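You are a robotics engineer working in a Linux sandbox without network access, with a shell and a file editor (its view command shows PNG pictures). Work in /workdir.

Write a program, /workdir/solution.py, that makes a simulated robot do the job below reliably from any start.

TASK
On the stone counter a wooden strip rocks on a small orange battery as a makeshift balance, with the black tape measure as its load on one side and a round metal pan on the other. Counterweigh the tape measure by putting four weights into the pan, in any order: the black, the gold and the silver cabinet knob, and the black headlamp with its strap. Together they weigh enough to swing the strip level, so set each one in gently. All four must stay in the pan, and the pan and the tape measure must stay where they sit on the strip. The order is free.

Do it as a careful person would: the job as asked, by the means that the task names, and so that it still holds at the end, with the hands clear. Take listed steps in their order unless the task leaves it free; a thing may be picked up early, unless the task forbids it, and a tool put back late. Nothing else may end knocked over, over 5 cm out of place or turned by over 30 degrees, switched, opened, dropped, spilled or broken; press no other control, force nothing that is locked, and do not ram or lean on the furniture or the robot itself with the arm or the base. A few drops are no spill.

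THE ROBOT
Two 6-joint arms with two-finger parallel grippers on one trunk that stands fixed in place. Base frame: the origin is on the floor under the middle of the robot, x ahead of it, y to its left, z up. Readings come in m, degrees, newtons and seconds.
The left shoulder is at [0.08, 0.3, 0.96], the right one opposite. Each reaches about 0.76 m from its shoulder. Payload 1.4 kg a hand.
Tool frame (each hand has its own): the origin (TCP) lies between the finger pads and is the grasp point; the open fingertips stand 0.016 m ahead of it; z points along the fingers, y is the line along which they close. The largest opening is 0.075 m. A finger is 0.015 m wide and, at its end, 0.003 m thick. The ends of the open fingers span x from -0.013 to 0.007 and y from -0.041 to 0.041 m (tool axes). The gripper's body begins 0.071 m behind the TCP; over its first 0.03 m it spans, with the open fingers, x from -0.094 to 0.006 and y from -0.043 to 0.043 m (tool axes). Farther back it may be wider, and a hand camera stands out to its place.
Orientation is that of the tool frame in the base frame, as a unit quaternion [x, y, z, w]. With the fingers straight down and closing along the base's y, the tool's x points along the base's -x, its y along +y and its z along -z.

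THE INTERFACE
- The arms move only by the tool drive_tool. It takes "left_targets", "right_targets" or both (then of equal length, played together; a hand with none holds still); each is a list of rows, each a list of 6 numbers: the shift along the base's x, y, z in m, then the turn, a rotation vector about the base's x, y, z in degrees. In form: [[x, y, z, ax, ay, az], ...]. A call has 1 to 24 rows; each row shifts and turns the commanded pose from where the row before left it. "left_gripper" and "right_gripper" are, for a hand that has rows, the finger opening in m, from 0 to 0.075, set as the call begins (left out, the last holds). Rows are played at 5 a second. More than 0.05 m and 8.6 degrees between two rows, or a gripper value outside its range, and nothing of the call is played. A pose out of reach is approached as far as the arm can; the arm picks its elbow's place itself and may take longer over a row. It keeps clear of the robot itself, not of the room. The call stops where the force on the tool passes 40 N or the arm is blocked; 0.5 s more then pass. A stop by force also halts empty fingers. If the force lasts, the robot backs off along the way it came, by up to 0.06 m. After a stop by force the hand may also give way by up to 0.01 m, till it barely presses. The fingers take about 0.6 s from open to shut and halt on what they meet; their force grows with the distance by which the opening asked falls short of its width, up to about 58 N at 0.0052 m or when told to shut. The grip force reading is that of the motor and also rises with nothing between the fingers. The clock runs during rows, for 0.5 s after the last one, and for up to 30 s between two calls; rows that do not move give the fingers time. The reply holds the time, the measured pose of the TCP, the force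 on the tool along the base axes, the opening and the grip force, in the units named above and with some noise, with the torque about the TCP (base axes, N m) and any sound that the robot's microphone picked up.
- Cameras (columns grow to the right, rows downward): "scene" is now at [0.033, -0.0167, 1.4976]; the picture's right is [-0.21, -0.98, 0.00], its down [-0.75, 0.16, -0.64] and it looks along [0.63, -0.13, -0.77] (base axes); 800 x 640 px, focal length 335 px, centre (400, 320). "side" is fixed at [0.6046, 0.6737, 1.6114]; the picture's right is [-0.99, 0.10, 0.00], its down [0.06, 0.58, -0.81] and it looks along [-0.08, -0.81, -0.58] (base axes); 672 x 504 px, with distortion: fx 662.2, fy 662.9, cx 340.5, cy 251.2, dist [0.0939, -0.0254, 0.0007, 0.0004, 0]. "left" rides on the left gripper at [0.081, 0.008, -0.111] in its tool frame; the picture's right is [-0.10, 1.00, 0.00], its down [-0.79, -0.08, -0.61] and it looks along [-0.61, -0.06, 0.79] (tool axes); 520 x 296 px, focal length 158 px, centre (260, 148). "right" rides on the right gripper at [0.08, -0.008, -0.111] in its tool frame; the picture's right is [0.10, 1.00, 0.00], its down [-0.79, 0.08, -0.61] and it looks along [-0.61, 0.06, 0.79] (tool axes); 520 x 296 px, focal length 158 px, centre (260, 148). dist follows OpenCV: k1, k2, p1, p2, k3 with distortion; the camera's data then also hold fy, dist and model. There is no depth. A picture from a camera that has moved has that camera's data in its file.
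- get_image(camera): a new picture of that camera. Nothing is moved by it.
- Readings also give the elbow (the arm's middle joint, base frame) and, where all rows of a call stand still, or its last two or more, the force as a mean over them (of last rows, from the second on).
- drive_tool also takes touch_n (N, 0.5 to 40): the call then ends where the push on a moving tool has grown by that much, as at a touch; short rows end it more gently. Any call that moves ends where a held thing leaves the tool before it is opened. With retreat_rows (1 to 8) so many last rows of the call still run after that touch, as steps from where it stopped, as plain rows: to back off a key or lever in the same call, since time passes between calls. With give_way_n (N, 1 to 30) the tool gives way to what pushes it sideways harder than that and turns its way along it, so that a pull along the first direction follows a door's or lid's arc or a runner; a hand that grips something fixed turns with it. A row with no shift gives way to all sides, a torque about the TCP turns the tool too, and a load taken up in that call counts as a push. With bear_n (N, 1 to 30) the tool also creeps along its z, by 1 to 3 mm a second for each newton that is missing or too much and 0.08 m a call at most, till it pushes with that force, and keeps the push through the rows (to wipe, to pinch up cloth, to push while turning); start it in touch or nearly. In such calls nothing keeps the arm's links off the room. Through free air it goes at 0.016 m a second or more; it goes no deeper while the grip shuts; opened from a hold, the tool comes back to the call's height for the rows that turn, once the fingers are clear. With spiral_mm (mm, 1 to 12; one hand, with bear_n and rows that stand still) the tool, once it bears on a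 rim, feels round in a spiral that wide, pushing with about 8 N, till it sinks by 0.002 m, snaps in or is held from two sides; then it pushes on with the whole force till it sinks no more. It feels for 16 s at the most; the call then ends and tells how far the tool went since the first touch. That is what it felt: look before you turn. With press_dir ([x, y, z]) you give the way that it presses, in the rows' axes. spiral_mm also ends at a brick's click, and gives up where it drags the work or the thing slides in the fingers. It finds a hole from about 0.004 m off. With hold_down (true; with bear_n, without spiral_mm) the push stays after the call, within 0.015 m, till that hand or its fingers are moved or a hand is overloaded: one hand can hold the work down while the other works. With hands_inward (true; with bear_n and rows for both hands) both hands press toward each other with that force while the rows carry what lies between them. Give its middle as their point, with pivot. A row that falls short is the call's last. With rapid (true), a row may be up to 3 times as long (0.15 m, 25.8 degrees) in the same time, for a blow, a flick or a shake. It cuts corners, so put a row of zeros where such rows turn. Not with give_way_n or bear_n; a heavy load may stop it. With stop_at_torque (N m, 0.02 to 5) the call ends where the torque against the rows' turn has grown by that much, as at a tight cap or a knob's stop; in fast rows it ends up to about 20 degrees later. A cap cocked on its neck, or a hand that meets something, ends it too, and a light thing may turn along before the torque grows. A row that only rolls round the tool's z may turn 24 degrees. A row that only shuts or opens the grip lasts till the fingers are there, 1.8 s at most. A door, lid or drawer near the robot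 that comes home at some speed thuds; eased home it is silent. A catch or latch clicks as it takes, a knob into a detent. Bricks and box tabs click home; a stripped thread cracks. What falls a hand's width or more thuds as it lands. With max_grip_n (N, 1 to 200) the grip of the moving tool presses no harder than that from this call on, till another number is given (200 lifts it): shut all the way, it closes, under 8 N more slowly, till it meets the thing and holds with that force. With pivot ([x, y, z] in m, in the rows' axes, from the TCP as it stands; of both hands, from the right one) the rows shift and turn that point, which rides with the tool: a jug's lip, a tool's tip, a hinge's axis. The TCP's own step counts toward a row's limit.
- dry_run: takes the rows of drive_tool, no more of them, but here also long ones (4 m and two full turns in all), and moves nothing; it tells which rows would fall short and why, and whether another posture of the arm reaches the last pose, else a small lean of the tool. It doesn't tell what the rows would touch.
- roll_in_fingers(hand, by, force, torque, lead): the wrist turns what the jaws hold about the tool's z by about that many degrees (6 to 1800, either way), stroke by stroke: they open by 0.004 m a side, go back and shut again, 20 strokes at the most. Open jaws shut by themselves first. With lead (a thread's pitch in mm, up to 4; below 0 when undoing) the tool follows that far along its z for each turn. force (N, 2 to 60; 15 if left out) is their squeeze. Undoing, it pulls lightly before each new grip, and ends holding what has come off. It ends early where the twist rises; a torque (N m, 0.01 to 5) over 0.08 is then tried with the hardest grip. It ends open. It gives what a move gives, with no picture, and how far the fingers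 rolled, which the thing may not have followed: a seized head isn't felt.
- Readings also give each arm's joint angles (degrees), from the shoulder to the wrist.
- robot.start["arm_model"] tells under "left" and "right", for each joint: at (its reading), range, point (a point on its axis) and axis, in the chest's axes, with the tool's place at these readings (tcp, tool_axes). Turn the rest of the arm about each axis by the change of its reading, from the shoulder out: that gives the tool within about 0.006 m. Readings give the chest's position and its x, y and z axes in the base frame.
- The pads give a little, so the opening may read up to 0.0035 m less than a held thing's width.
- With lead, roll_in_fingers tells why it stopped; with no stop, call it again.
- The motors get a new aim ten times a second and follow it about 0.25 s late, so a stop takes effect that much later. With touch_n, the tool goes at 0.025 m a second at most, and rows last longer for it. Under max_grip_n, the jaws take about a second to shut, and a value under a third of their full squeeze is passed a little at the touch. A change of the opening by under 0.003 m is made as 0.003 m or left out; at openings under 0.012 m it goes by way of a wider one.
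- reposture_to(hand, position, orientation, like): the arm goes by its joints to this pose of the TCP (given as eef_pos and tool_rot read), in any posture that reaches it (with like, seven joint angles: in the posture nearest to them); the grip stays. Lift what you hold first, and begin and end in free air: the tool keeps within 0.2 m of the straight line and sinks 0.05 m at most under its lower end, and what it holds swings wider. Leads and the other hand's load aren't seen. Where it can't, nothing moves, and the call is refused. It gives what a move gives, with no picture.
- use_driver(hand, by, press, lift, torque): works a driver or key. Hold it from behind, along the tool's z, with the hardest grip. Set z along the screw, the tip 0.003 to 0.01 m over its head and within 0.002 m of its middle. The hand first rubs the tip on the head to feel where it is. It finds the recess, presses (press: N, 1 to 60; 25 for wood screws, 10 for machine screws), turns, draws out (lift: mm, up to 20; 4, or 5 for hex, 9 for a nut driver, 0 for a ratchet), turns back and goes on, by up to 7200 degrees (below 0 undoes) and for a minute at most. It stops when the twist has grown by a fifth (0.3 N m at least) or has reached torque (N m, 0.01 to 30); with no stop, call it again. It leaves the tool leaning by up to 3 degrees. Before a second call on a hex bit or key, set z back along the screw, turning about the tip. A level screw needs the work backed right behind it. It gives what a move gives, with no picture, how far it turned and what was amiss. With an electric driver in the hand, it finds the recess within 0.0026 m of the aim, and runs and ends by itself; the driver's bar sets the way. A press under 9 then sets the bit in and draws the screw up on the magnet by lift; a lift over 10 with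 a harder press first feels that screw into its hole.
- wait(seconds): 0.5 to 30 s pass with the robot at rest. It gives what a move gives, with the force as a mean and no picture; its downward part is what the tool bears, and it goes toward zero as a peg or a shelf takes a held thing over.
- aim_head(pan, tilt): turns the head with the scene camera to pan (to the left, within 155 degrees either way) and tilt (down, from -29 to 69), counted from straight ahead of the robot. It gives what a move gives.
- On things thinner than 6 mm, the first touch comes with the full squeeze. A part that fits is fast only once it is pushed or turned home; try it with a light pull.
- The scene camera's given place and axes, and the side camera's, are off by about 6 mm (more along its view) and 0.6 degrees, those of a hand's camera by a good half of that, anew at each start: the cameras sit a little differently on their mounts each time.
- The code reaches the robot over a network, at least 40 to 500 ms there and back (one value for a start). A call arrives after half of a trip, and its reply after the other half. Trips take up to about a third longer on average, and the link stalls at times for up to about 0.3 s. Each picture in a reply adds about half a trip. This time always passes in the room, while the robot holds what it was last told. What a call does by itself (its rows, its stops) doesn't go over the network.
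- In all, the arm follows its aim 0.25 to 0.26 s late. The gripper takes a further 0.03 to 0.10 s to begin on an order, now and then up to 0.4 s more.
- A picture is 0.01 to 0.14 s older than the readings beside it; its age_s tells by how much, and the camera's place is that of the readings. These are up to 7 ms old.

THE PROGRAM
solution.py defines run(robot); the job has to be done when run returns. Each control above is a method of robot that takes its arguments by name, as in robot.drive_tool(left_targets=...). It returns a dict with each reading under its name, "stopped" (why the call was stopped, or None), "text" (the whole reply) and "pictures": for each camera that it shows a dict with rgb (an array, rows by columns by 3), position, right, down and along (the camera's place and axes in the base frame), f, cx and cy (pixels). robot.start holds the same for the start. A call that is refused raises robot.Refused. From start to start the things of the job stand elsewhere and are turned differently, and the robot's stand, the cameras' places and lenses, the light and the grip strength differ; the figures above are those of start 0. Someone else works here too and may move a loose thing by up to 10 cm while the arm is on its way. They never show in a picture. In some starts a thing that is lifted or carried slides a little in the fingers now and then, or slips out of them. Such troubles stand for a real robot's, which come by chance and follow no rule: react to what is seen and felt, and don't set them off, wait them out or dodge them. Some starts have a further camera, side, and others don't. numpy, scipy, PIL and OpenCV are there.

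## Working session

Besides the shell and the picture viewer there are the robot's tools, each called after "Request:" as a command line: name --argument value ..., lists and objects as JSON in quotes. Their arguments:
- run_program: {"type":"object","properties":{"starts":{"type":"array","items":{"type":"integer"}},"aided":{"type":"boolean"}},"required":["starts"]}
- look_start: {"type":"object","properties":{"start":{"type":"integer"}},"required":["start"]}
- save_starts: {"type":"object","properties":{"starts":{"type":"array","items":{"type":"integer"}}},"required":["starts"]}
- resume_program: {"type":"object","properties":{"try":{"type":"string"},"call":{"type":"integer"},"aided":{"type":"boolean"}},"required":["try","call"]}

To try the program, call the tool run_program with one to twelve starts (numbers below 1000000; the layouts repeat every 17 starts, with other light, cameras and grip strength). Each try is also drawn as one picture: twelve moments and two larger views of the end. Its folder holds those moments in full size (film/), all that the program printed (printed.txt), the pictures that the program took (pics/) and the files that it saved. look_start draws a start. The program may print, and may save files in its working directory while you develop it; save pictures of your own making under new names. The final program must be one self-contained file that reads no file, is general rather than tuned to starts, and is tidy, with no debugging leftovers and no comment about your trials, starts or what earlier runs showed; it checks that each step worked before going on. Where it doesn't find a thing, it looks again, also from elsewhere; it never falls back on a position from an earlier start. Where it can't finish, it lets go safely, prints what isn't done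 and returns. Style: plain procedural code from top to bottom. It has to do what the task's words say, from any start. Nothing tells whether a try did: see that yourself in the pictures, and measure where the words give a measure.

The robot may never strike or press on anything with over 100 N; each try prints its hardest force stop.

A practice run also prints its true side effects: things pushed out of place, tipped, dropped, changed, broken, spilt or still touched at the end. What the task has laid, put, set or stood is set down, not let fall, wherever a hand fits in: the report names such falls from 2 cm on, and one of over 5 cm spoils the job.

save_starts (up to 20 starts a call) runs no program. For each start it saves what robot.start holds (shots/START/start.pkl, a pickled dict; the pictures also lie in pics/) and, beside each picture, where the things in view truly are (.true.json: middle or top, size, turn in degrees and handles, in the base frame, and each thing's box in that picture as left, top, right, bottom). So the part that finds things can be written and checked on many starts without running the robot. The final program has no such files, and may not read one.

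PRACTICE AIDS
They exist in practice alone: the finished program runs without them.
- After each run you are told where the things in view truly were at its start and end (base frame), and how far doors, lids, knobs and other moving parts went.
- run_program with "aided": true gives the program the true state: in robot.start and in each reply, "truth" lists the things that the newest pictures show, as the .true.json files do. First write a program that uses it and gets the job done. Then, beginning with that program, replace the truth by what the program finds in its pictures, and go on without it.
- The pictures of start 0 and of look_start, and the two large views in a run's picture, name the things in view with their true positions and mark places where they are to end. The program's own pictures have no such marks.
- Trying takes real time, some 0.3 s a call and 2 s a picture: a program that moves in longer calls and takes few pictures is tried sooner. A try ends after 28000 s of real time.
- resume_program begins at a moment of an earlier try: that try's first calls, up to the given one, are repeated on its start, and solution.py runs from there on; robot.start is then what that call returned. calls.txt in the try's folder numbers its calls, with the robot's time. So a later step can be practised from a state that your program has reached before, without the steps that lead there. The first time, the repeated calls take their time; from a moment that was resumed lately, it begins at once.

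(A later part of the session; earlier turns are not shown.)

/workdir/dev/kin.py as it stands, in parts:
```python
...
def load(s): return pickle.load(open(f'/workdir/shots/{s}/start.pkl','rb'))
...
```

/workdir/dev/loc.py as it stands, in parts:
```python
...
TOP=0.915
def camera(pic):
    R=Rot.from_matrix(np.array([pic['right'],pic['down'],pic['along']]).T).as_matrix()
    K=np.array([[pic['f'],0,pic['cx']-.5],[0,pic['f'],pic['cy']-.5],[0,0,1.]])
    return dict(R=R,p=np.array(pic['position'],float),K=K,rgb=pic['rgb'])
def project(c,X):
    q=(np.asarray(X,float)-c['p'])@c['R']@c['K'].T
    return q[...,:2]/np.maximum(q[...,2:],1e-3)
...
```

Request:
run_program --starts '[17,18,19,20,21,22,23,24,25,26,27,28]' --aided true

```text
start 17: the program ran to its end; ended at 22 s after 11 calls; force stops 0; side effects: none; picture: runs/003_start17/film.png
truly, at the start (base frame, m): cabinet knob middle [0.583, -0.084, 0.928], turned 121.0 degrees; drain pan middle [0.71, 0.1, 0.98], turned -90.0 degrees; cabinet knob middle [0.599, -0.151, 0.928], turned -164.0 degrees; cabinet knob middle [0.61, -0.317, 0.928], turned -93.0 degrees; headlamp middle [0.588, 0.037, 0.933], turned 112.0 degrees; tape measure middle [0.71, -0.24, 0.953], turned -90.0 degrees; nine volt battery middle [0.71, -0.08, 0.923], turned 0.0 degrees; marked trim strip middle [0.71, -0.081, 0.939], turned -90.0 degrees; cap nut middle [0.781, 0.314, 0.919], turned -90.0 degrees
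truly, at the end (base frame, m): cabinet knob middle [0.583, -0.084, 0.928], turned 121.0 degrees; drain pan middle [0.71, 0.1, 0.98], turned -90.0 degrees; cabinet knob middle [0.599, -0.151, 0.928], turned -164.0 degrees; cabinet knob middle [0.61, -0.317, 0.928], turned -93.0 degrees; headlamp middle [0.588, 0.037, 0.933], turned 112.0 degrees; tape measure middle [0.71, -0.24, 0.953], turned -90.0 degrees; marked trim strip middle [0.71, -0.081, 0.939], turned -90.0 degrees; nine volt battery middle [0.71, -0.08, 0.923], turned 0.0 degrees
left t 1.4 err mm [-1.4 -0.4 -4.7] deg [0.3 0.7 0. ] F [-0.8, 0.7, -1.4] w 0.075 stop None []
left t 3.8 err mm [-0.6 -0.5  0.9] deg [-0.   0.3 -0. ] F [3.5, 0.9, 1.0] w 0.075 stop None []
right t 5.3 err mm [-1.4  0.6 -4.8] deg [-0.   0.9  0.3] F [1.4, -0.9, -2.3] w 0.075 stop None []
right t 7.6 err mm [-1.4  0.9  0. ] deg [ 0.   0.3 -0.1] F [3.0, -1.3, 0.7] w 0.075 stop None []
left t 13.4 err mm [-1.7  2.5  4.4] deg [-1.  -0.4  0.1] F [-5.5, 1.4, -5.1] w 0.075 stop None []
left t 17.6 err mm [ 3.1 -2.7  0.1] deg [ 0.2 -0.4 -0.2] F [-4.4, -4.1, -3.5] w 0.075 stop None []
right t 20.9 err mm [-2.3 -2.   4.1] deg [ 0.8 -0.7 -0.6] F [-7.0, -3.6, -4.9] w 0.075 stop None []

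start 18: the program ran to its end; ended at 20 s after 11 calls; force stops 0; side effects: none; picture: runs/003_start18/film.png
truly, at the start (base frame, m): cabinet knob middle [0.554, -0.011, 0.928], turned -96.0 degrees; drain pan middle [0.66, 0.15, 0.98], turned -90.0 degrees; cabinet knob middle [0.551, -0.161, 0.928], turned 13.0 degrees; cabinet knob middle [0.529, -0.237, 0.928], turned -32.0 degrees; headlamp middle [0.557, 0.06, 0.933], turned -90.0 degrees; tape measure middle [0.66, -0.19, 0.953], turned -90.0 degrees; nine volt battery middle [0.66, -0.03, 0.923], turned 0.0 degrees; marked trim strip middle [0.66, -0.031, 0.939], turned -90.0 degrees; lamp bracket middle [0.801, 0.326, 0.935], turned -70.0 degrees
truly, at the end (base frame, m): cabinet knob middle [0.554, -0.011, 0.928], turned -96.0 degrees; drain pan middle [0.66, 0.15, 0.98], turned -90.0 degrees; cabinet knob middle [0.551, -0.161, 0.928], turned 13.0 degrees; cabinet knob middle [0.529, -0.237, 0.928], turned -32.0 degrees; headlamp middle [0.557, 0.06, 0.933], turned -90.0 degrees; tape measure middle [0.66, -0.19, 0.953], turned -90.0 degrees; marked trim strip middle [0.66, -0.031, 0.939], turned -90.0 degrees; nine volt battery middle [0.66, -0.03, 0.923], turned 0.0 degrees; cap nut middle [0.722, 0.387, 0.919], turned -90.0 degrees
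left t 1.3 err mm [ 0.   0.4 -5.2] deg [-0.5  0.6  0.1] F [-2.4, 0.7, -3.5] w 0.0751 stop None []
left t 3.5 err mm [-2.7 -3.7  1.1] deg [0.2 0.8 0.4] F [1.6, -0.1, -1.4] w 0.0751 stop None []
right t 5.0 err mm [-0.9  0.7 -5.1] deg [-0.1  0.9 -0.1] F [0.8, 0.7, -1.7] w 0.0751 stop None []
right t 7.2 err mm [-0.8  1.   1.2] deg [-0.2  0.3  0. ] F [-1.6, 1.4, -2.9] w 0.0751 stop None []
left t 12.4 err mm [0.8 5.9 1.9] deg [-0.4 -0.4  0. ] F [-6.6, 3.5, -5.1] w 0.0751 stop None []
left t 16.2 err mm [ 3.3 -5.4 -0.5] deg [-0.  -0.6 -0.7] F [-3.3, -3.1, -4.5] w 0.0751 stop None []
right t 19.4 err mm [-1.7 -2.3  2.5] deg [ 0.9 -0.6  0. ] F [-7.8, -3.6, -5.6] w 0.0751 stop None []

start 19: the program ran to its end; ended at 21 s after 11 calls; force stops 0; side effects: none; picture: runs/003_start19/film.png
truly, at the start (base frame, m): cabinet knob middle [0.541, 0.031, 0.928], turned 28.0 degrees; drain pan middle [0.66, 0.2, 0.98], turned -90.0 degrees; cabinet knob middle [0.557, -0.032, 0.928], turned 137.0 degrees; cabinet knob middle [0.582, -0.136, 0.928], turned -177.0 degrees; headlamp middle [0.554, 0.128, 0.933], turned 3.0 degrees; tape measure middle [0.66, -0.14, 0.953], turned -90.0 degrees; nine volt battery middle [0.66, 0.02, 0.923], turned 0.0 degrees; marked trim strip middle [0.66, 0.019, 0.939], turned -90.0 degrees; lamp bracket middle [0.801, 0.376, 0.935], turned -70.0 degrees
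truly, at the end (base frame, m): cabinet knob middle [0.541, 0.031, 0.928], turned 28.0 degrees; drain pan middle [0.66, 0.2, 0.98], turned -90.0 degrees; cabinet knob middle [0.557, -0.032, 0.928], turned 137.0 degrees; cabinet knob middle [0.582, -0.136, 0.928], turned -177.0 degrees; headlamp middle [0.554, 0.128, 0.933], turned 3.0 degrees; tape measure middle [0.66, -0.14, 0.953], turned -90.0 degrees; marked trim strip middle [0.66, 0.019, 0.939], turned -90.0 degrees; nine volt battery middle [0.66, 0.02, 0.923], turned 0.0 degrees; cap nut middle [0.722, 0.437, 0.919], turned -90.0 degrees; cap nut middle [0.731, 0.414, 0.919], turned -90.0 degrees
left t 1.3 err mm [-2.1  0.5 -5.3] deg [-0.3  0.7 -0.1] F [-0.3, -1.2, -1.3] w 0.075 stop None []
left t 3.6 err mm [1.3 0.8 3.9] deg [ 0.6  0.5 -0.2] F [4.8, 3.4, 2.1] w 0.075 stop None []
right t 5.2 err mm [-1.4 -0.7 -5.9] deg [0.2 0.9 0.2] F [0.1, -0.4, -1.8] w 0.075 stop None []
right t 7.5 err mm [-0.9  0.6  1.6] deg [-0.4  0.2 -0.3] F [0.5, 0.4, -0.4] w 0.075 stop None []
left t 13.0 err mm [ 0.5 -1.3  3.7] deg [-1.1 -0.5  0.6] F [1.1, 0.3, 0.1] w 0.075 stop None []
left t 17.0 err mm [-0.6 -3.1 -2.4] deg [-0.  -0.2 -0.8] F [-2.5, -3.0, -1.8] w 0.075 stop None []
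right t 20.2 err mm [-0.4 -1.4  4.1] deg [ 0.6 -0.4 -0.2] F [-5.6, -1.2, -5.5] w 0.075 stop None []

start 20: the program ran to its end; ended at 18 s after 11 calls; force stops 0; side effects: none; picture: runs/003_start20/film.png
truly, at the start (base frame, m): cabinet knob middle [0.48, -0.076, 0.928], turned -66.0 degrees; drain pan middle [0.61, 0.15, 0.98], turned -90.0 degrees; cabinet knob middle [0.551, -0.11, 0.928], turned 71.0 degrees; cabinet knob middle [0.506, -0.186, 0.928], turned 134.0 degrees; headlamp middle [0.513, 0.033, 0.933], turned -179.0 degrees; tape measure middle [0.61, -0.19, 0.953], turned -90.0 degrees; cap nut middle [0.672, 0.387, 0.919], turned -90.0 degrees; cap nut middle [0.681, 0.364, 0.919], turned -90.0 degrees; nine volt battery middle [0.61, -0.03, 0.923], turned 0.0 degrees; marked trim strip middle [0.61, -0.031, 0.939], turned -90.0 degrees; lamp bracket middle [0.751, 0.326, 0.935], turned -70.0 degrees
truly, at the end (base frame, m): cabinet knob middle [0.48, -0.076, 0.928], turned -66.0 degrees; drain pan middle [0.61, 0.15, 0.98], turned -90.0 degrees; cabinet knob middle [0.551, -0.11, 0.928], turned 71.0 degrees; cabinet knob middle [0.506, -0.186, 0.928], turned 134.0 degrees; headlamp middle [0.513, 0.033, 0.933], turned -179.0 degrees; tape measure middle [0.61, -0.19, 0.953], turned -90.0 degrees; marked trim strip middle [0.61, -0.031, 0.939], turned -90.0 degrees; nine volt battery middle [0.61, -0.03, 0.923], turned 0.0 degrees; cap nut middle [0.672, 0.387, 0.919], turned -90.0 degrees; cap nut middle [0.681, 0.364, 0.919], turned -90.0 degrees
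left t 1.4 err mm [-1.4 -0.2 -3.9] deg [ 0.2  0.6 -0.3] F [-1.0, 0.0, -3.1] w 0.0749 stop None []
left t 3.4 err mm [-1.4 -1.1  3.1] deg [ 0.3 -0.2 -0. ] F [-3.0, -3.3, -2.6] w 0.0749 stop None []
right t 4.8 err mm [-0.4  0.1 -3.5] deg [-0.1  0.8 -0.1] F [-0.4, 1.5, -3.3] w 0.0749 stop None []
right t 7.0 err mm [-2.9  2.4  2.7] deg [-0.4 -0.1  0.6] F [-3.9, 3.8, -3.0] w 0.0749 stop None []
left t 11.7 err mm [0.4 4.  1.9] deg [-0.7  0.1  0.9] F [-8.0, 2.3, -5.7] w 0.0749 stop None []
left t 15.2 err mm [ 2.2 -5.5 -1.5] deg [ 0.  -0.3 -0.8] F [-4.3, -3.9, -3.9] w 0.0749 stop None []
right t 18.2 err mm [ 0.  -2.8 -0.7] deg [ 0.9  0.3 -0.3] F [-5.0, -2.1, -4.6] w 0.0749 stop None []

start 21: the program ran to its end; ended at 19 s after 11 calls; force stops 0; side effects: none; picture: runs/003_start21/film.png
truly, at the start (base frame, m): cabinet knob middle [0.531, -0.039, 0.928], turned 35.0 degrees; drain pan middle [0.61, 0.15, 0.98], turned -90.0 degrees; cabinet knob middle [0.519, -0.146, 0.928], turned -37.0 degrees; cabinet knob middle [0.541, -0.215, 0.928], turned -93.0 degrees; headlamp middle [0.507, 0.06, 0.933], turned -90.0 degrees; tape measure middle [0.61, -0.19, 0.953], turned -90.0 degrees; lamp bracket middle [0.751, 0.326, 0.935], turned -70.0 degrees; nine volt battery middle [0.61, -0.03, 0.923], turned 0.0 degrees; marked trim strip middle [0.61, -0.031, 0.939], turned -90.0 degrees
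truly, at the end (base frame, m): cabinet knob middle [0.531, -0.039, 0.928], turned 35.0 degrees; drain pan middle [0.61, 0.15, 0.98], turned -90.0 degrees; cabinet knob middle [0.519, -0.146, 0.928], turned -37.0 degrees; cabinet knob middle [0.541, -0.215, 0.928], turned -93.0 degrees; headlamp middle [0.507, 0.06, 0.933], turned -90.0 degrees; tape measure middle [0.61, -0.19, 0.953], turned -90.0 degrees; marked trim strip middle [0.61, -0.031, 0.939], turned -90.0 degrees; nine volt battery middle [0.61, -0.03, 0.923], turned 0.0 degrees; cap nut middle [0.672, 0.387, 0.919], turned -90.0 degrees; cap nut middle [0.681, 0.364, 0.919], turned -90.0 degrees
left t 1.3 err mm [-0.4 -0.2 -4.2] deg [-0.5  1.   0.1] F [-0.6, -0.3, -2.9] w 0.075 stop None []
left t 3.4 err mm [-1.8 -1.8  0.7] deg [0.5 0.8 0. ] F [0.3, 0.1, -2.2] w 0.075 stop None []
right t 4.8 err mm [ 0.3 -0.2 -4. ] deg [0.1 0.6 0.3] F [0.7, 0.0, -2.8] w 0.075 stop None []
right t 7.0 err mm [-2.1  1.9  2.6] deg [-0.5  0.2 -0.1] F [-2.9, 2.6, -1.1] w 0.075 stop None []
left t 11.9 err mm [-1.1  4.9  4. ] deg [-0.9 -0.4  0.1] F [-6.1, 3.3, -5.4] w 0.075 stop None []
left t 15.6 err mm [ 3.  -3.8  0.7] deg [ 0.3 -0.7 -0.4] F [-3.9, -5.0, -3.7] w 0.075 stop None []
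right t 18.7 err mm [-3.9 -3.6 -0.9] deg [ 0.9  0.4 -0.4] F [1.0, -0.4, 0.4] w 0.075 stop None []

start 22: the program ran to its end; ended at 17 s after 11 calls; force stops 0; side effects: none; picture: runs/003_start22/film.png
truly, at the start (base frame, m): cabinet knob middle [0.583, -0.075, 0.928], turned 63.0 degrees; drain pan middle [0.66, 0.15, 0.98], turned -90.0 degrees; cabinet knob middle [0.542, -0.134, 0.928], turned -33.0 degrees; cabinet knob middle [0.568, -0.265, 0.928], turned 146.0 degrees; headlamp middle [0.54, 0.086, 0.933], turned -80.0 degrees; tape measure middle [0.66, -0.19, 0.953], turned -90.0 degrees; nine volt battery middle [0.66, -0.03, 0.923], turned 0.0 degrees; marked trim strip middle [0.66, -0.031, 0.939], turned -90.0 degrees; lamp bracket middle [0.801, 0.326, 0.935], turned -70.0 degrees
truly, at the end (base frame, m): cabinet knob middle [0.583, -0.075, 0.928], turned 63.0 degrees; drain pan middle [0.66, 0.15, 0.98], turned -90.0 degrees; cabinet knob middle [0.542, -0.134, 0.928], turned -33.0 degrees; cabinet knob middle [0.568, -0.265, 0.928], turned 146.0 degrees; headlamp middle [0.54, 0.086, 0.933], turned -80.0 degrees; tape measure middle [0.66, -0.19, 0.953], turned -90.0 degrees; marked trim strip middle [0.66, -0.031, 0.939], turned -90.0 degrees; nine volt battery middle [0.66, -0.03, 0.923], turned 0.0 degrees; cap nut middle [0.722, 0.387, 0.919], turned -90.0 degrees
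left t 1.2 err mm [-0.5  0.1 -4.9] deg [ 0.   0.6 -0.1] F [0.1, 0.1, -2.8] w 0.075 stop None []
left t 3.2 err mm [-1.3 -1.6  2.2] deg [-0.2  0.3  0.5] F [-2.2, -3.7, -3.5] w 0.075 stop None []
right t 4.5 err mm [-2.1  0.  -5.7] deg [-0.1  1.  -0. ] F [-0.3, 0.0, -2.8] w 0.075 stop None []
right t 6.6 err mm [0.7 1.1 2.4] deg [-0.3  0.1  0.5] F [-1.5, 0.9, -3.1] w 0.075 stop None []
left t 11.0 err mm [-1.9  3.3  3.4] deg [-0.4 -0.4  0. ] F [-6.7, 2.9, -5.4] w 0.075 stop None []
left t 14.2 err mm [ 3.2 -3.  -0.3] deg [-0.1 -0.3 -0.4] F [-1.4, -2.4, -3.1] w 0.075 stop None []
right t 17.2 err mm [-2.6 -2.5  2.4] deg [ 1.1 -0.3 -0.8] F [-8.0, -2.6, -6.2] w 0.075 stop None []

start 23: the program ran to its end; ended at 20 s after 11 calls; force stops 0; side effects: none; picture: runs/003_start23/film.png
truly, at the start (base frame, m): cabinet knob middle [0.525, -0.059, 0.928], turned -77.0 degrees; drain pan middle [0.66, 0.15, 0.98], turned -90.0 degrees; cabinet knob middle [0.586, -0.08, 0.928], turned 121.0 degrees; cabinet knob middle [0.565, -0.274, 0.928], turned 168.0 degrees; headlamp middle [0.586, 0.03, 0.933], turned 5.0 degrees; tape measure middle [0.66, -0.19, 0.953], turned -90.0 degrees; cap nut middle [0.722, 0.387, 0.919], turned -90.0 degrees; cap nut middle [0.731, 0.364, 0.919], turned -90.0 degrees; nine volt battery middle [0.66, -0.03, 0.923], turned 0.0 degrees; marked trim strip middle [0.66, -0.031, 0.939], turned -90.0 degrees; lamp bracket middle [0.801, 0.326, 0.935], turned -70.0 degrees
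truly, at the end (base frame, m): cabinet knob middle [0.525, -0.059, 0.928], turned -77.0 degrees; drain pan middle [0.66, 0.15, 0.98], turned -90.0 degrees; cabinet knob middle [0.586, -0.08, 0.928], turned 121.0 degrees; cabinet knob middle [0.565, -0.274, 0.928], turned 168.0 degrees; headlamp middle [0.586, 0.03, 0.933], turned 5.0 degrees; tape measure middle [0.66, -0.19, 0.953], turned -90.0 degrees; marked trim strip middle [0.66, -0.031, 0.939], turned -90.0 degrees; nine volt battery middle [0.66, -0.03, 0.923], turned 0.0 degrees; cap nut middle [0.722, 0.387, 0.919], turned -90.0 degrees
left t 1.4 err mm [-1.   0.2 -4.4] deg [ 0.3  0.9 -0.2] F [-1.8, -1.0, -3.3] w 0.075 stop None []
left t 3.6 err mm [-1.3 -1.5 -0.2] deg [-0.2  0.1  0.4] F [-1.4, -1.1, -3.1] w 0.075 stop None []
right t 5.0 err mm [ 0.3 -0.7 -5.6] deg [-0.2  0.7  0.2] F [1.5, 0.6, -1.3] w 0.075 stop None []
right t 7.2 err mm [-3.   1.9  0.7] deg [ 0.2  0.4 -0.5] F [-1.3, 1.5, -3.0] w 0.075 stop None []
left t 12.5 err mm [0.5 2.4 5.8] deg [-0.6 -1.  -0.1] F [-6.3, 1.5, -4.5] w 0.075 stop None []
left t 16.4 err mm [ 1.9 -3.1 -4.1] deg [-0.4 -0.1 -0.3] F [-2.4, -2.4, -0.5] w 0.075 stop None []
right t 19.6 err mm [-1.2 -2.5  3.7] deg [ 0.5 -0.1  0.2] F [-1.3, -0.7, -2.1] w 0.075 stop None []

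start 24: the program ran to its end; ended at 17 s after 11 calls; force stops 0; side effects: none; picture: runs/003_start24/film.png
truly, at the start (base frame, m): cabinet knob middle [0.556, -0.008, 0.928], turned -167.0 degrees; drain pan middle [0.66, 0.15, 0.98], turned -90.0 degrees; cabinet knob middle [0.514, -0.123, 0.928], turned 76.0 degrees; cabinet knob middle [0.55, -0.18, 0.928], turned 78.0 degrees; headlamp middle [0.557, 0.06, 0.933], turned -90.0 degrees; tape measure middle [0.66, -0.19, 0.953], turned -90.0 degrees; cap nut middle [0.722, 0.387, 0.919], turned -90.0 degrees; cap nut middle [0.731, 0.364, 0.919], turned -90.0 degrees; nine volt battery middle [0.66, -0.03, 0.923], turned 0.0 degrees; marked trim strip middle [0.66, -0.031, 0.939], turned -90.0 degrees; lamp bracket middle [0.801, 0.326, 0.935], turned -70.0 degrees
truly, at the end (base frame, m): cabinet knob middle [0.556, -0.008, 0.928], turned -167.0 degrees; drain pan middle [0.66, 0.15, 0.98], turned -90.0 degrees; cabinet knob middle [0.514, -0.123, 0.928], turned 76.0 degrees; cabinet knob middle [0.55, -0.18, 0.928], turned 78.0 degrees; headlamp middle [0.557, 0.06, 0.933], turned -90.0 degrees; tape measure middle [0.66, -0.19, 0.953], turned -90.0 degrees; marked trim strip middle [0.66, -0.031, 0.939], turned -90.0 degrees; nine volt battery middle [0.66, -0.03, 0.923], turned 0.0 degrees; cap nut middle [0.722, 0.387, 0.919], turned -90.0 degrees
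left t 1.2 err mm [-1.5  0.  -5.6] deg [-0.2  0.9 -0. ] F [-4.7, 1.4, -3.6] w 0.0749 stop None []
left t 3.2 err mm [-0.1 -0.1  3.1] deg [0.5 0.2 0. ] F [-1.4, -2.4, -3.1] w 0.0749 stop None []
right t 4.6 err mm [-1.4 -0.1 -6.2] deg [ 0.2  0.9 -0.1] F [-0.3, -0.8, -2.4] w 0.0749 stop None []
right t 6.5 err mm [-1.   2.3  3.9] deg [-0.3  0.6  0.4] F [-0.7, 1.1, -1.3] w 0.0749 stop None []
left t 11.1 err mm [0.  3.3 3.6] deg [-0.7 -0.4  0.2] F [-7.8, 4.0, -6.1] w 0.0749 stop None []
left t 14.3 err mm [ 0.5 -5.2 -1.5] deg [-0.1 -0.4 -0.3] F [-5.4, -5.9, -4.3] w 0.0749 stop None []
right t 17.3 err mm [-0.3 -1.7  0.3] deg [ 0.7 -0.6 -0.3] F [0.8, -0.5, 1.1] w 0.0749 stop None []

start 25: the program ran to its end; ended at 19 s after 11 calls; force stops 0; side effects: none; picture: runs/003_start25/film.png
truly, at the start (base frame, m): cabinet knob middle [0.57, -0.031, 0.928], turned 83.0 degrees; drain pan middle [0.66, 0.15, 0.98], turned -90.0 degrees; cabinet knob middle [0.549, -0.165, 0.928], turned 17.0 degrees; cabinet knob middle [0.567, -0.305, 0.928], turned -41.0 degrees; headlamp middle [0.575, 0.04, 0.933], turned 82.0 degrees; tape measure middle [0.66, -0.19, 0.953], turned -90.0 degrees; nine volt battery middle [0.66, -0.03, 0.923], turned 0.0 degrees; marked trim strip middle [0.66, -0.031, 0.939], turned -90.0 degrees; lamp bracket middle [0.801, 0.326, 0.935], turned -70.0 degrees
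truly, at the end (base frame, m): cabinet knob middle [0.57, -0.031, 0.928], turned 83.0 degrees; drain pan middle [0.66, 0.15, 0.98], turned -90.0 degrees; cabinet knob middle [0.549, -0.165, 0.928], turned 17.0 degrees; cabinet knob middle [0.567, -0.305, 0.928], turned -41.0 degrees; headlamp middle [0.575, 0.04, 0.933], turned 82.0 degrees; tape measure middle [0.66, -0.19, 0.953], turned -90.0 degrees; marked trim strip middle [0.66, -0.031, 0.939], turned -90.0 degrees; nine volt battery middle [0.66, -0.03, 0.923], turned 0.0 degrees; cap nut middle [0.722, 0.387, 0.919], turned -90.0 degrees
left t 1.3 err mm [-1.4  0.2 -5.5] deg [0.3 0.7 0. ] F [3.9, 0.0, -0.6] w 0.075 stop None []
left t 3.4 err mm [-1.9 -1.3  0.6] deg [0.  0.1 0.1] F [0.7, -1.1, -1.7] w 0.075 stop None []
right t 4.9 err mm [-2.1 -1.5 -5.5] deg [-0.1  0.8  0.1] F [-4.0, 1.7, -4.1] w 0.075 stop None []
right t 7.0 err mm [2.6 0.1 1.6] deg [-0.4 -0.3 -0.2] F [1.2, 0.4, -0.5] w 0.075 stop None []
left t 11.8 err mm [-1.6  1.5  1.2] deg [-0.7  0.1  0.1] F [-7.3, 3.1, -6.5] w 0.075 stop None []
left t 15.3 err mm [ 2.3 -2.5  4.1] deg [ 0.1 -0.5 -0.4] F [-4.7, -2.3, -1.3] w 0.075 stop None []
right t 18.4 err mm [-3.3 -2.8  1.9] deg [ 0.7  0.3 -0. ] F [-7.0, -2.7, -6.1] w 0.075 stop None []

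start 26: the program ran to its end; ended at 19 s after 11 calls; force stops 0; side effects: none; picture: runs/003_start26/film.png
truly, at the start (base frame, m): cabinet knob middle [0.572, -0.11, 0.928], turned 164.0 degrees; drain pan middle [0.66, 0.1, 0.98], turned -90.0 degrees; cabinet knob middle [0.574, -0.18, 0.928], turned 60.0 degrees; cabinet knob middle [0.554, -0.356, 0.928], turned -120.0 degrees; headlamp middle [0.574, -0.015, 0.933], turned -15.0 degrees; tape measure middle [0.66, -0.24, 0.953], turned -90.0 degrees; cap nut middle [0.722, 0.337, 0.919], turned -90.0 degrees; cap nut middle [0.731, 0.314, 0.919], turned -90.0 degrees; nine volt battery middle [0.66, -0.08, 0.923], turned 0.0 degrees; marked trim strip middle [0.66, -0.081, 0.939], turned -90.0 degrees; lamp bracket middle [0.801, 0.276, 0.935], turned -70.0 degrees
truly, at the end (base frame, m): cabinet knob middle [0.572, -0.11, 0.928], turned 164.0 degrees; drain pan middle [0.66, 0.1, 0.98], turned -90.0 degrees; cabinet knob middle [0.574, -0.18, 0.928], turned 60.0 degrees; cabinet knob middle [0.554, -0.356, 0.928], turned -120.0 degrees; headlamp middle [0.574, -0.015, 0.933], turned -15.0 degrees; tape measure middle [0.66, -0.24, 0.953], turned -90.0 degrees; marked trim strip middle [0.66, -0.081, 0.939], turned -90.0 degrees; nine volt battery middle [0.66, -0.08, 0.923], turned 0.0 degrees
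left t 1.3 err mm [-0.8 -0.3 -5. ] deg [ 0.3  0.6 -0.3] F [0.8, 0.0, -1.9] w 0.0749 stop None []
left t 3.4 err mm [-1.6 -0.9 -0.2] deg [-0.8  0.6  0.5] F [-2.3, -2.1, -3.4] w 0.0749 stop None []
right t 4.8 err mm [-0.5  0.4 -5.6] deg [0.2 0.8 0.1] F [4.2, -1.1, -0.3] w 0.0749 stop None []
right t 7.0 err mm [-1.4  0.1  2.2] deg [-0.2  0.7 -0.4] F [3.0, -2.7, 0.5] w 0.0749 stop None []
left t 12.0 err mm [-0.3  2.9  5.2] deg [-1.  -1.  -0.1] F [-7.4, 2.2, -5.9] w 0.0749 stop None []
left t 15.5 err mm [ 1.3 -4.7 -1.6] deg [ 0.3 -0.2 -0.4] F [-1.0, -2.7, -2.5] w 0.0749 stop None []
right t 18.6 err mm [-0.9 -2.6  3.3] deg [ 0.7 -0.5  0.2] F [0.9, -0.3, 1.2] w 0.0749 stop None []

start 27: the program ran to its end; ended at 18 s after 11 calls; force stops 0; side effects: none; picture: runs/003_start27/film.png
truly, at the start (base frame, m): cabinet knob middle [0.521, 0.011, 0.928], turned -30.0 degrees; drain pan middle [0.66, 0.2, 0.98], turned -90.0 degrees; cabinet knob middle [0.537, -0.084, 0.928], turned 6.0 degrees; cabinet knob middle [0.591, -0.193, 0.928], turned 156.0 degrees; headlamp middle [0.534, 0.128, 0.933], turned 17.0 degrees; tape measure middle [0.66, -0.14, 0.953], turned -90.0 degrees; nine volt battery middle [0.66, 0.02, 0.923], turned 0.0 degrees; marked trim strip middle [0.66, 0.019, 0.939], turned -90.0 degrees; lamp bracket middle [0.801, 0.376, 0.935], turned -70.0 degrees
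truly, at the end (base frame, m): cabinet knob middle [0.521, 0.011, 0.928], turned -30.0 degrees; drain pan middle [0.66, 0.2, 0.98], turned -90.0 degrees; cabinet knob middle [0.537, -0.084, 0.928], turned 6.0 degrees; cabinet knob middle [0.591, -0.193, 0.928], turned 156.0 degrees; headlamp middle [0.534, 0.128, 0.933], turned 17.0 degrees; tape measure middle [0.66, -0.14, 0.953], turned -90.0 degrees; marked trim strip middle [0.66, 0.019, 0.939], turned -90.0 degrees; nine volt battery middle [0.66, 0.02, 0.923], turned 0.0 degrees; cap nut middle [0.722, 0.437, 0.919], turned -90.0 degrees; cap nut middle [0.731, 0.414, 0.919], turned -90.0 degrees
left t 1.4 err mm [-0.5  0.4 -5.8] deg [ 0.2  0.8 -0.3] F [-0.3, 0.4, -2.6] w 0.075 stop None []
left t 3.4 err mm [0.  0.3 3.4] deg [ 0.2 -0.   0.2] F [1.7, -0.4, -1.1] w 0.075 stop None []
right t 4.8 err mm [-0.8  0.4 -6.1] deg [0.3 0.7 0. ] F [0.3, -0.9, -1.8] w 0.075 stop None []
right t 6.8 err mm [-2.7  1.4  0.7] deg [-0.2  1.1  0.1] F [1.7, -0.7, -1.6] w 0.075 stop None []
left t 11.3 err mm [-0.2  0.1  3.3] deg [-0.6 -0.6  0.6] F [-5.7, 3.8, -5.4] w 0.075 stop None []
left t 14.5 err mm [ 0.8 -3.5 -1.2] deg [-0.4 -0.6 -0.5] F [-1.0, -1.2, -0.7] w 0.075 stop None []
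right t 17.5 err mm [-0.8 -3.   5.6] deg [ 0.6 -0.8 -0.5] F [1.5, -1.2, 1.4] w 0.075 stop None []

start 28: the program ran to its end; ended at 19 s after 11 calls; force stops 0; side effects: none; picture: runs/003_start28/film.png
truly, at the start (base frame, m): cabinet knob middle [0.59, -0.097, 0.928], turned 176.0 degrees; drain pan middle [0.66, 0.1, 0.98], turned -90.0 degrees; cabinet knob middle [0.581, -0.174, 0.928], turned -142.0 degrees; cabinet knob middle [0.585, -0.354, 0.928], turned -104.0 degrees; headlamp middle [0.538, 0.031, 0.933], turned -37.0 degrees; tape measure middle [0.66, -0.24, 0.953], turned -90.0 degrees; cap nut middle [0.722, 0.337, 0.919], turned -90.0 degrees; cap nut middle [0.731, 0.314, 0.919], turned -90.0 degrees; nine volt battery middle [0.66, -0.08, 0.923], turned 0.0 degrees; marked trim strip middle [0.66, -0.081, 0.939], turned -90.0 degrees; lamp bracket middle [0.801, 0.276, 0.935], turned -70.0 degrees
truly, at the end (base frame, m): cabinet knob middle [0.59, -0.097, 0.928], turned 176.0 degrees; drain pan middle [0.66, 0.1, 0.98], turned -90.0 degrees; cabinet knob middle [0.581, -0.174, 0.928], turned -142.0 degrees; cabinet knob middle [0.585, -0.354, 0.928], turned -104.0 degrees; headlamp middle [0.538, 0.031, 0.933], turned -37.0 degrees; tape measure middle [0.66, -0.24, 0.953], turned -90.0 degrees; marked trim strip middle [0.66, -0.081, 0.939], turned -90.0 degrees; nine volt battery middle [0.66, -0.08, 0.923], turned 0.0 degrees
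left t 1.3 err mm [-1.7  0.1 -5.8] deg [-0.2  0.7  0.1] F [-0.3, 0.0, -2.6] w 0.075 stop None []
left t 3.4 err mm [-1.3 -1.5  3.5] deg [0.4 0.9 0.3] F [-1.0, -2.1, -3.1] w 0.075 stop None []
right t 4.7 err mm [-0.6 -0.8 -6. ] deg [-0.2  0.8  0.2] F [1.4, 0.9, -1.7] w 0.075 stop None []
right t 6.8 err mm [-1.8  3.1  4.2] deg [ 0.1  0.  -0.3] F [0.6, 0.7, -2.2] w 0.075 stop None []
left t 11.8 err mm [2.9 3.8 1.9] deg [-0.6 -0.6 -0. ] F [-6.8, 3.4, -4.7] w 0.075 stop None []
left t 15.4 err mm [ 3.1 -0.7 -1.4] deg [-0.  -0.9 -0.6] F [-2.4, -2.8, -2.4] w 0.075 stop None []
right t 18.6 err mm [-3.9 -2.6  0.9] deg [ 0.6 -0.3  0. ] F [-7.0, -1.8, -5.1] w 0.075 stop None []
```

```bash
cd /workdir/dev; cat > data.py <<'EOF'
import pickle,glob,json,kin
def scenes():
    out=[]
    for s in range(17,29):
        L=pickle.load(open(f'../runs/003_start{s}/log.pkl','rb'))
        r=[r for t,r in L if t.startswith('pic scene')][0]
        out.append((s,r['pictures']['scene'],r['truth'],L))
    for s in range(17):
        d=kin.load(s);out.append((s,d['pictures']['scene'],json.load(open(f'../shots/{s}/pics/000_scene.true.json'))['things'],None))
    return out
EOF
python3 -c "
from fit import *
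import data
D=data.scenes();ims=[]
for s,p,T,L in [D[i] for i in (0,3,9,10)]:
    c=camera(p);x,y=np.meshgrid(np.arange(1.0,.36,-.0016),np.arange(.7,-.7,-.0016),indexing='ij')
    uv=project(c,np.dstack([x,y,0*x+TOP])).astype(np.float32)
    im=cv2.remap(np.ascontiguousarray(c['rgb'][:,:,::-1]),uv,None,cv2.INTER_CUBIC)
    sx=[t for t in T if 'strip' in t['name']][0]['centre']
    cv2.line(im,(0,int((1-sx[0]+.16)/.0016)),(60,int((1-sx[0]+.16)/.0016)),(0,255,0),1)
    ims.append(im)
cv2.imwrite('../v/a.png',np.vstack([np.hstack(ims[:2]),np.hstack(ims[2:])]))
"
```

```text
Traceback (most recent call last):
  File "<string>", line 9, in <module>
    sx=[t for t in T if 'strip' in t['name']][0]['centre']
       ~~~~~~~~~~~~~~~~~~~~~~~~~~~~~~~~~~~~~~^^^
IndexError: list index out of range
```

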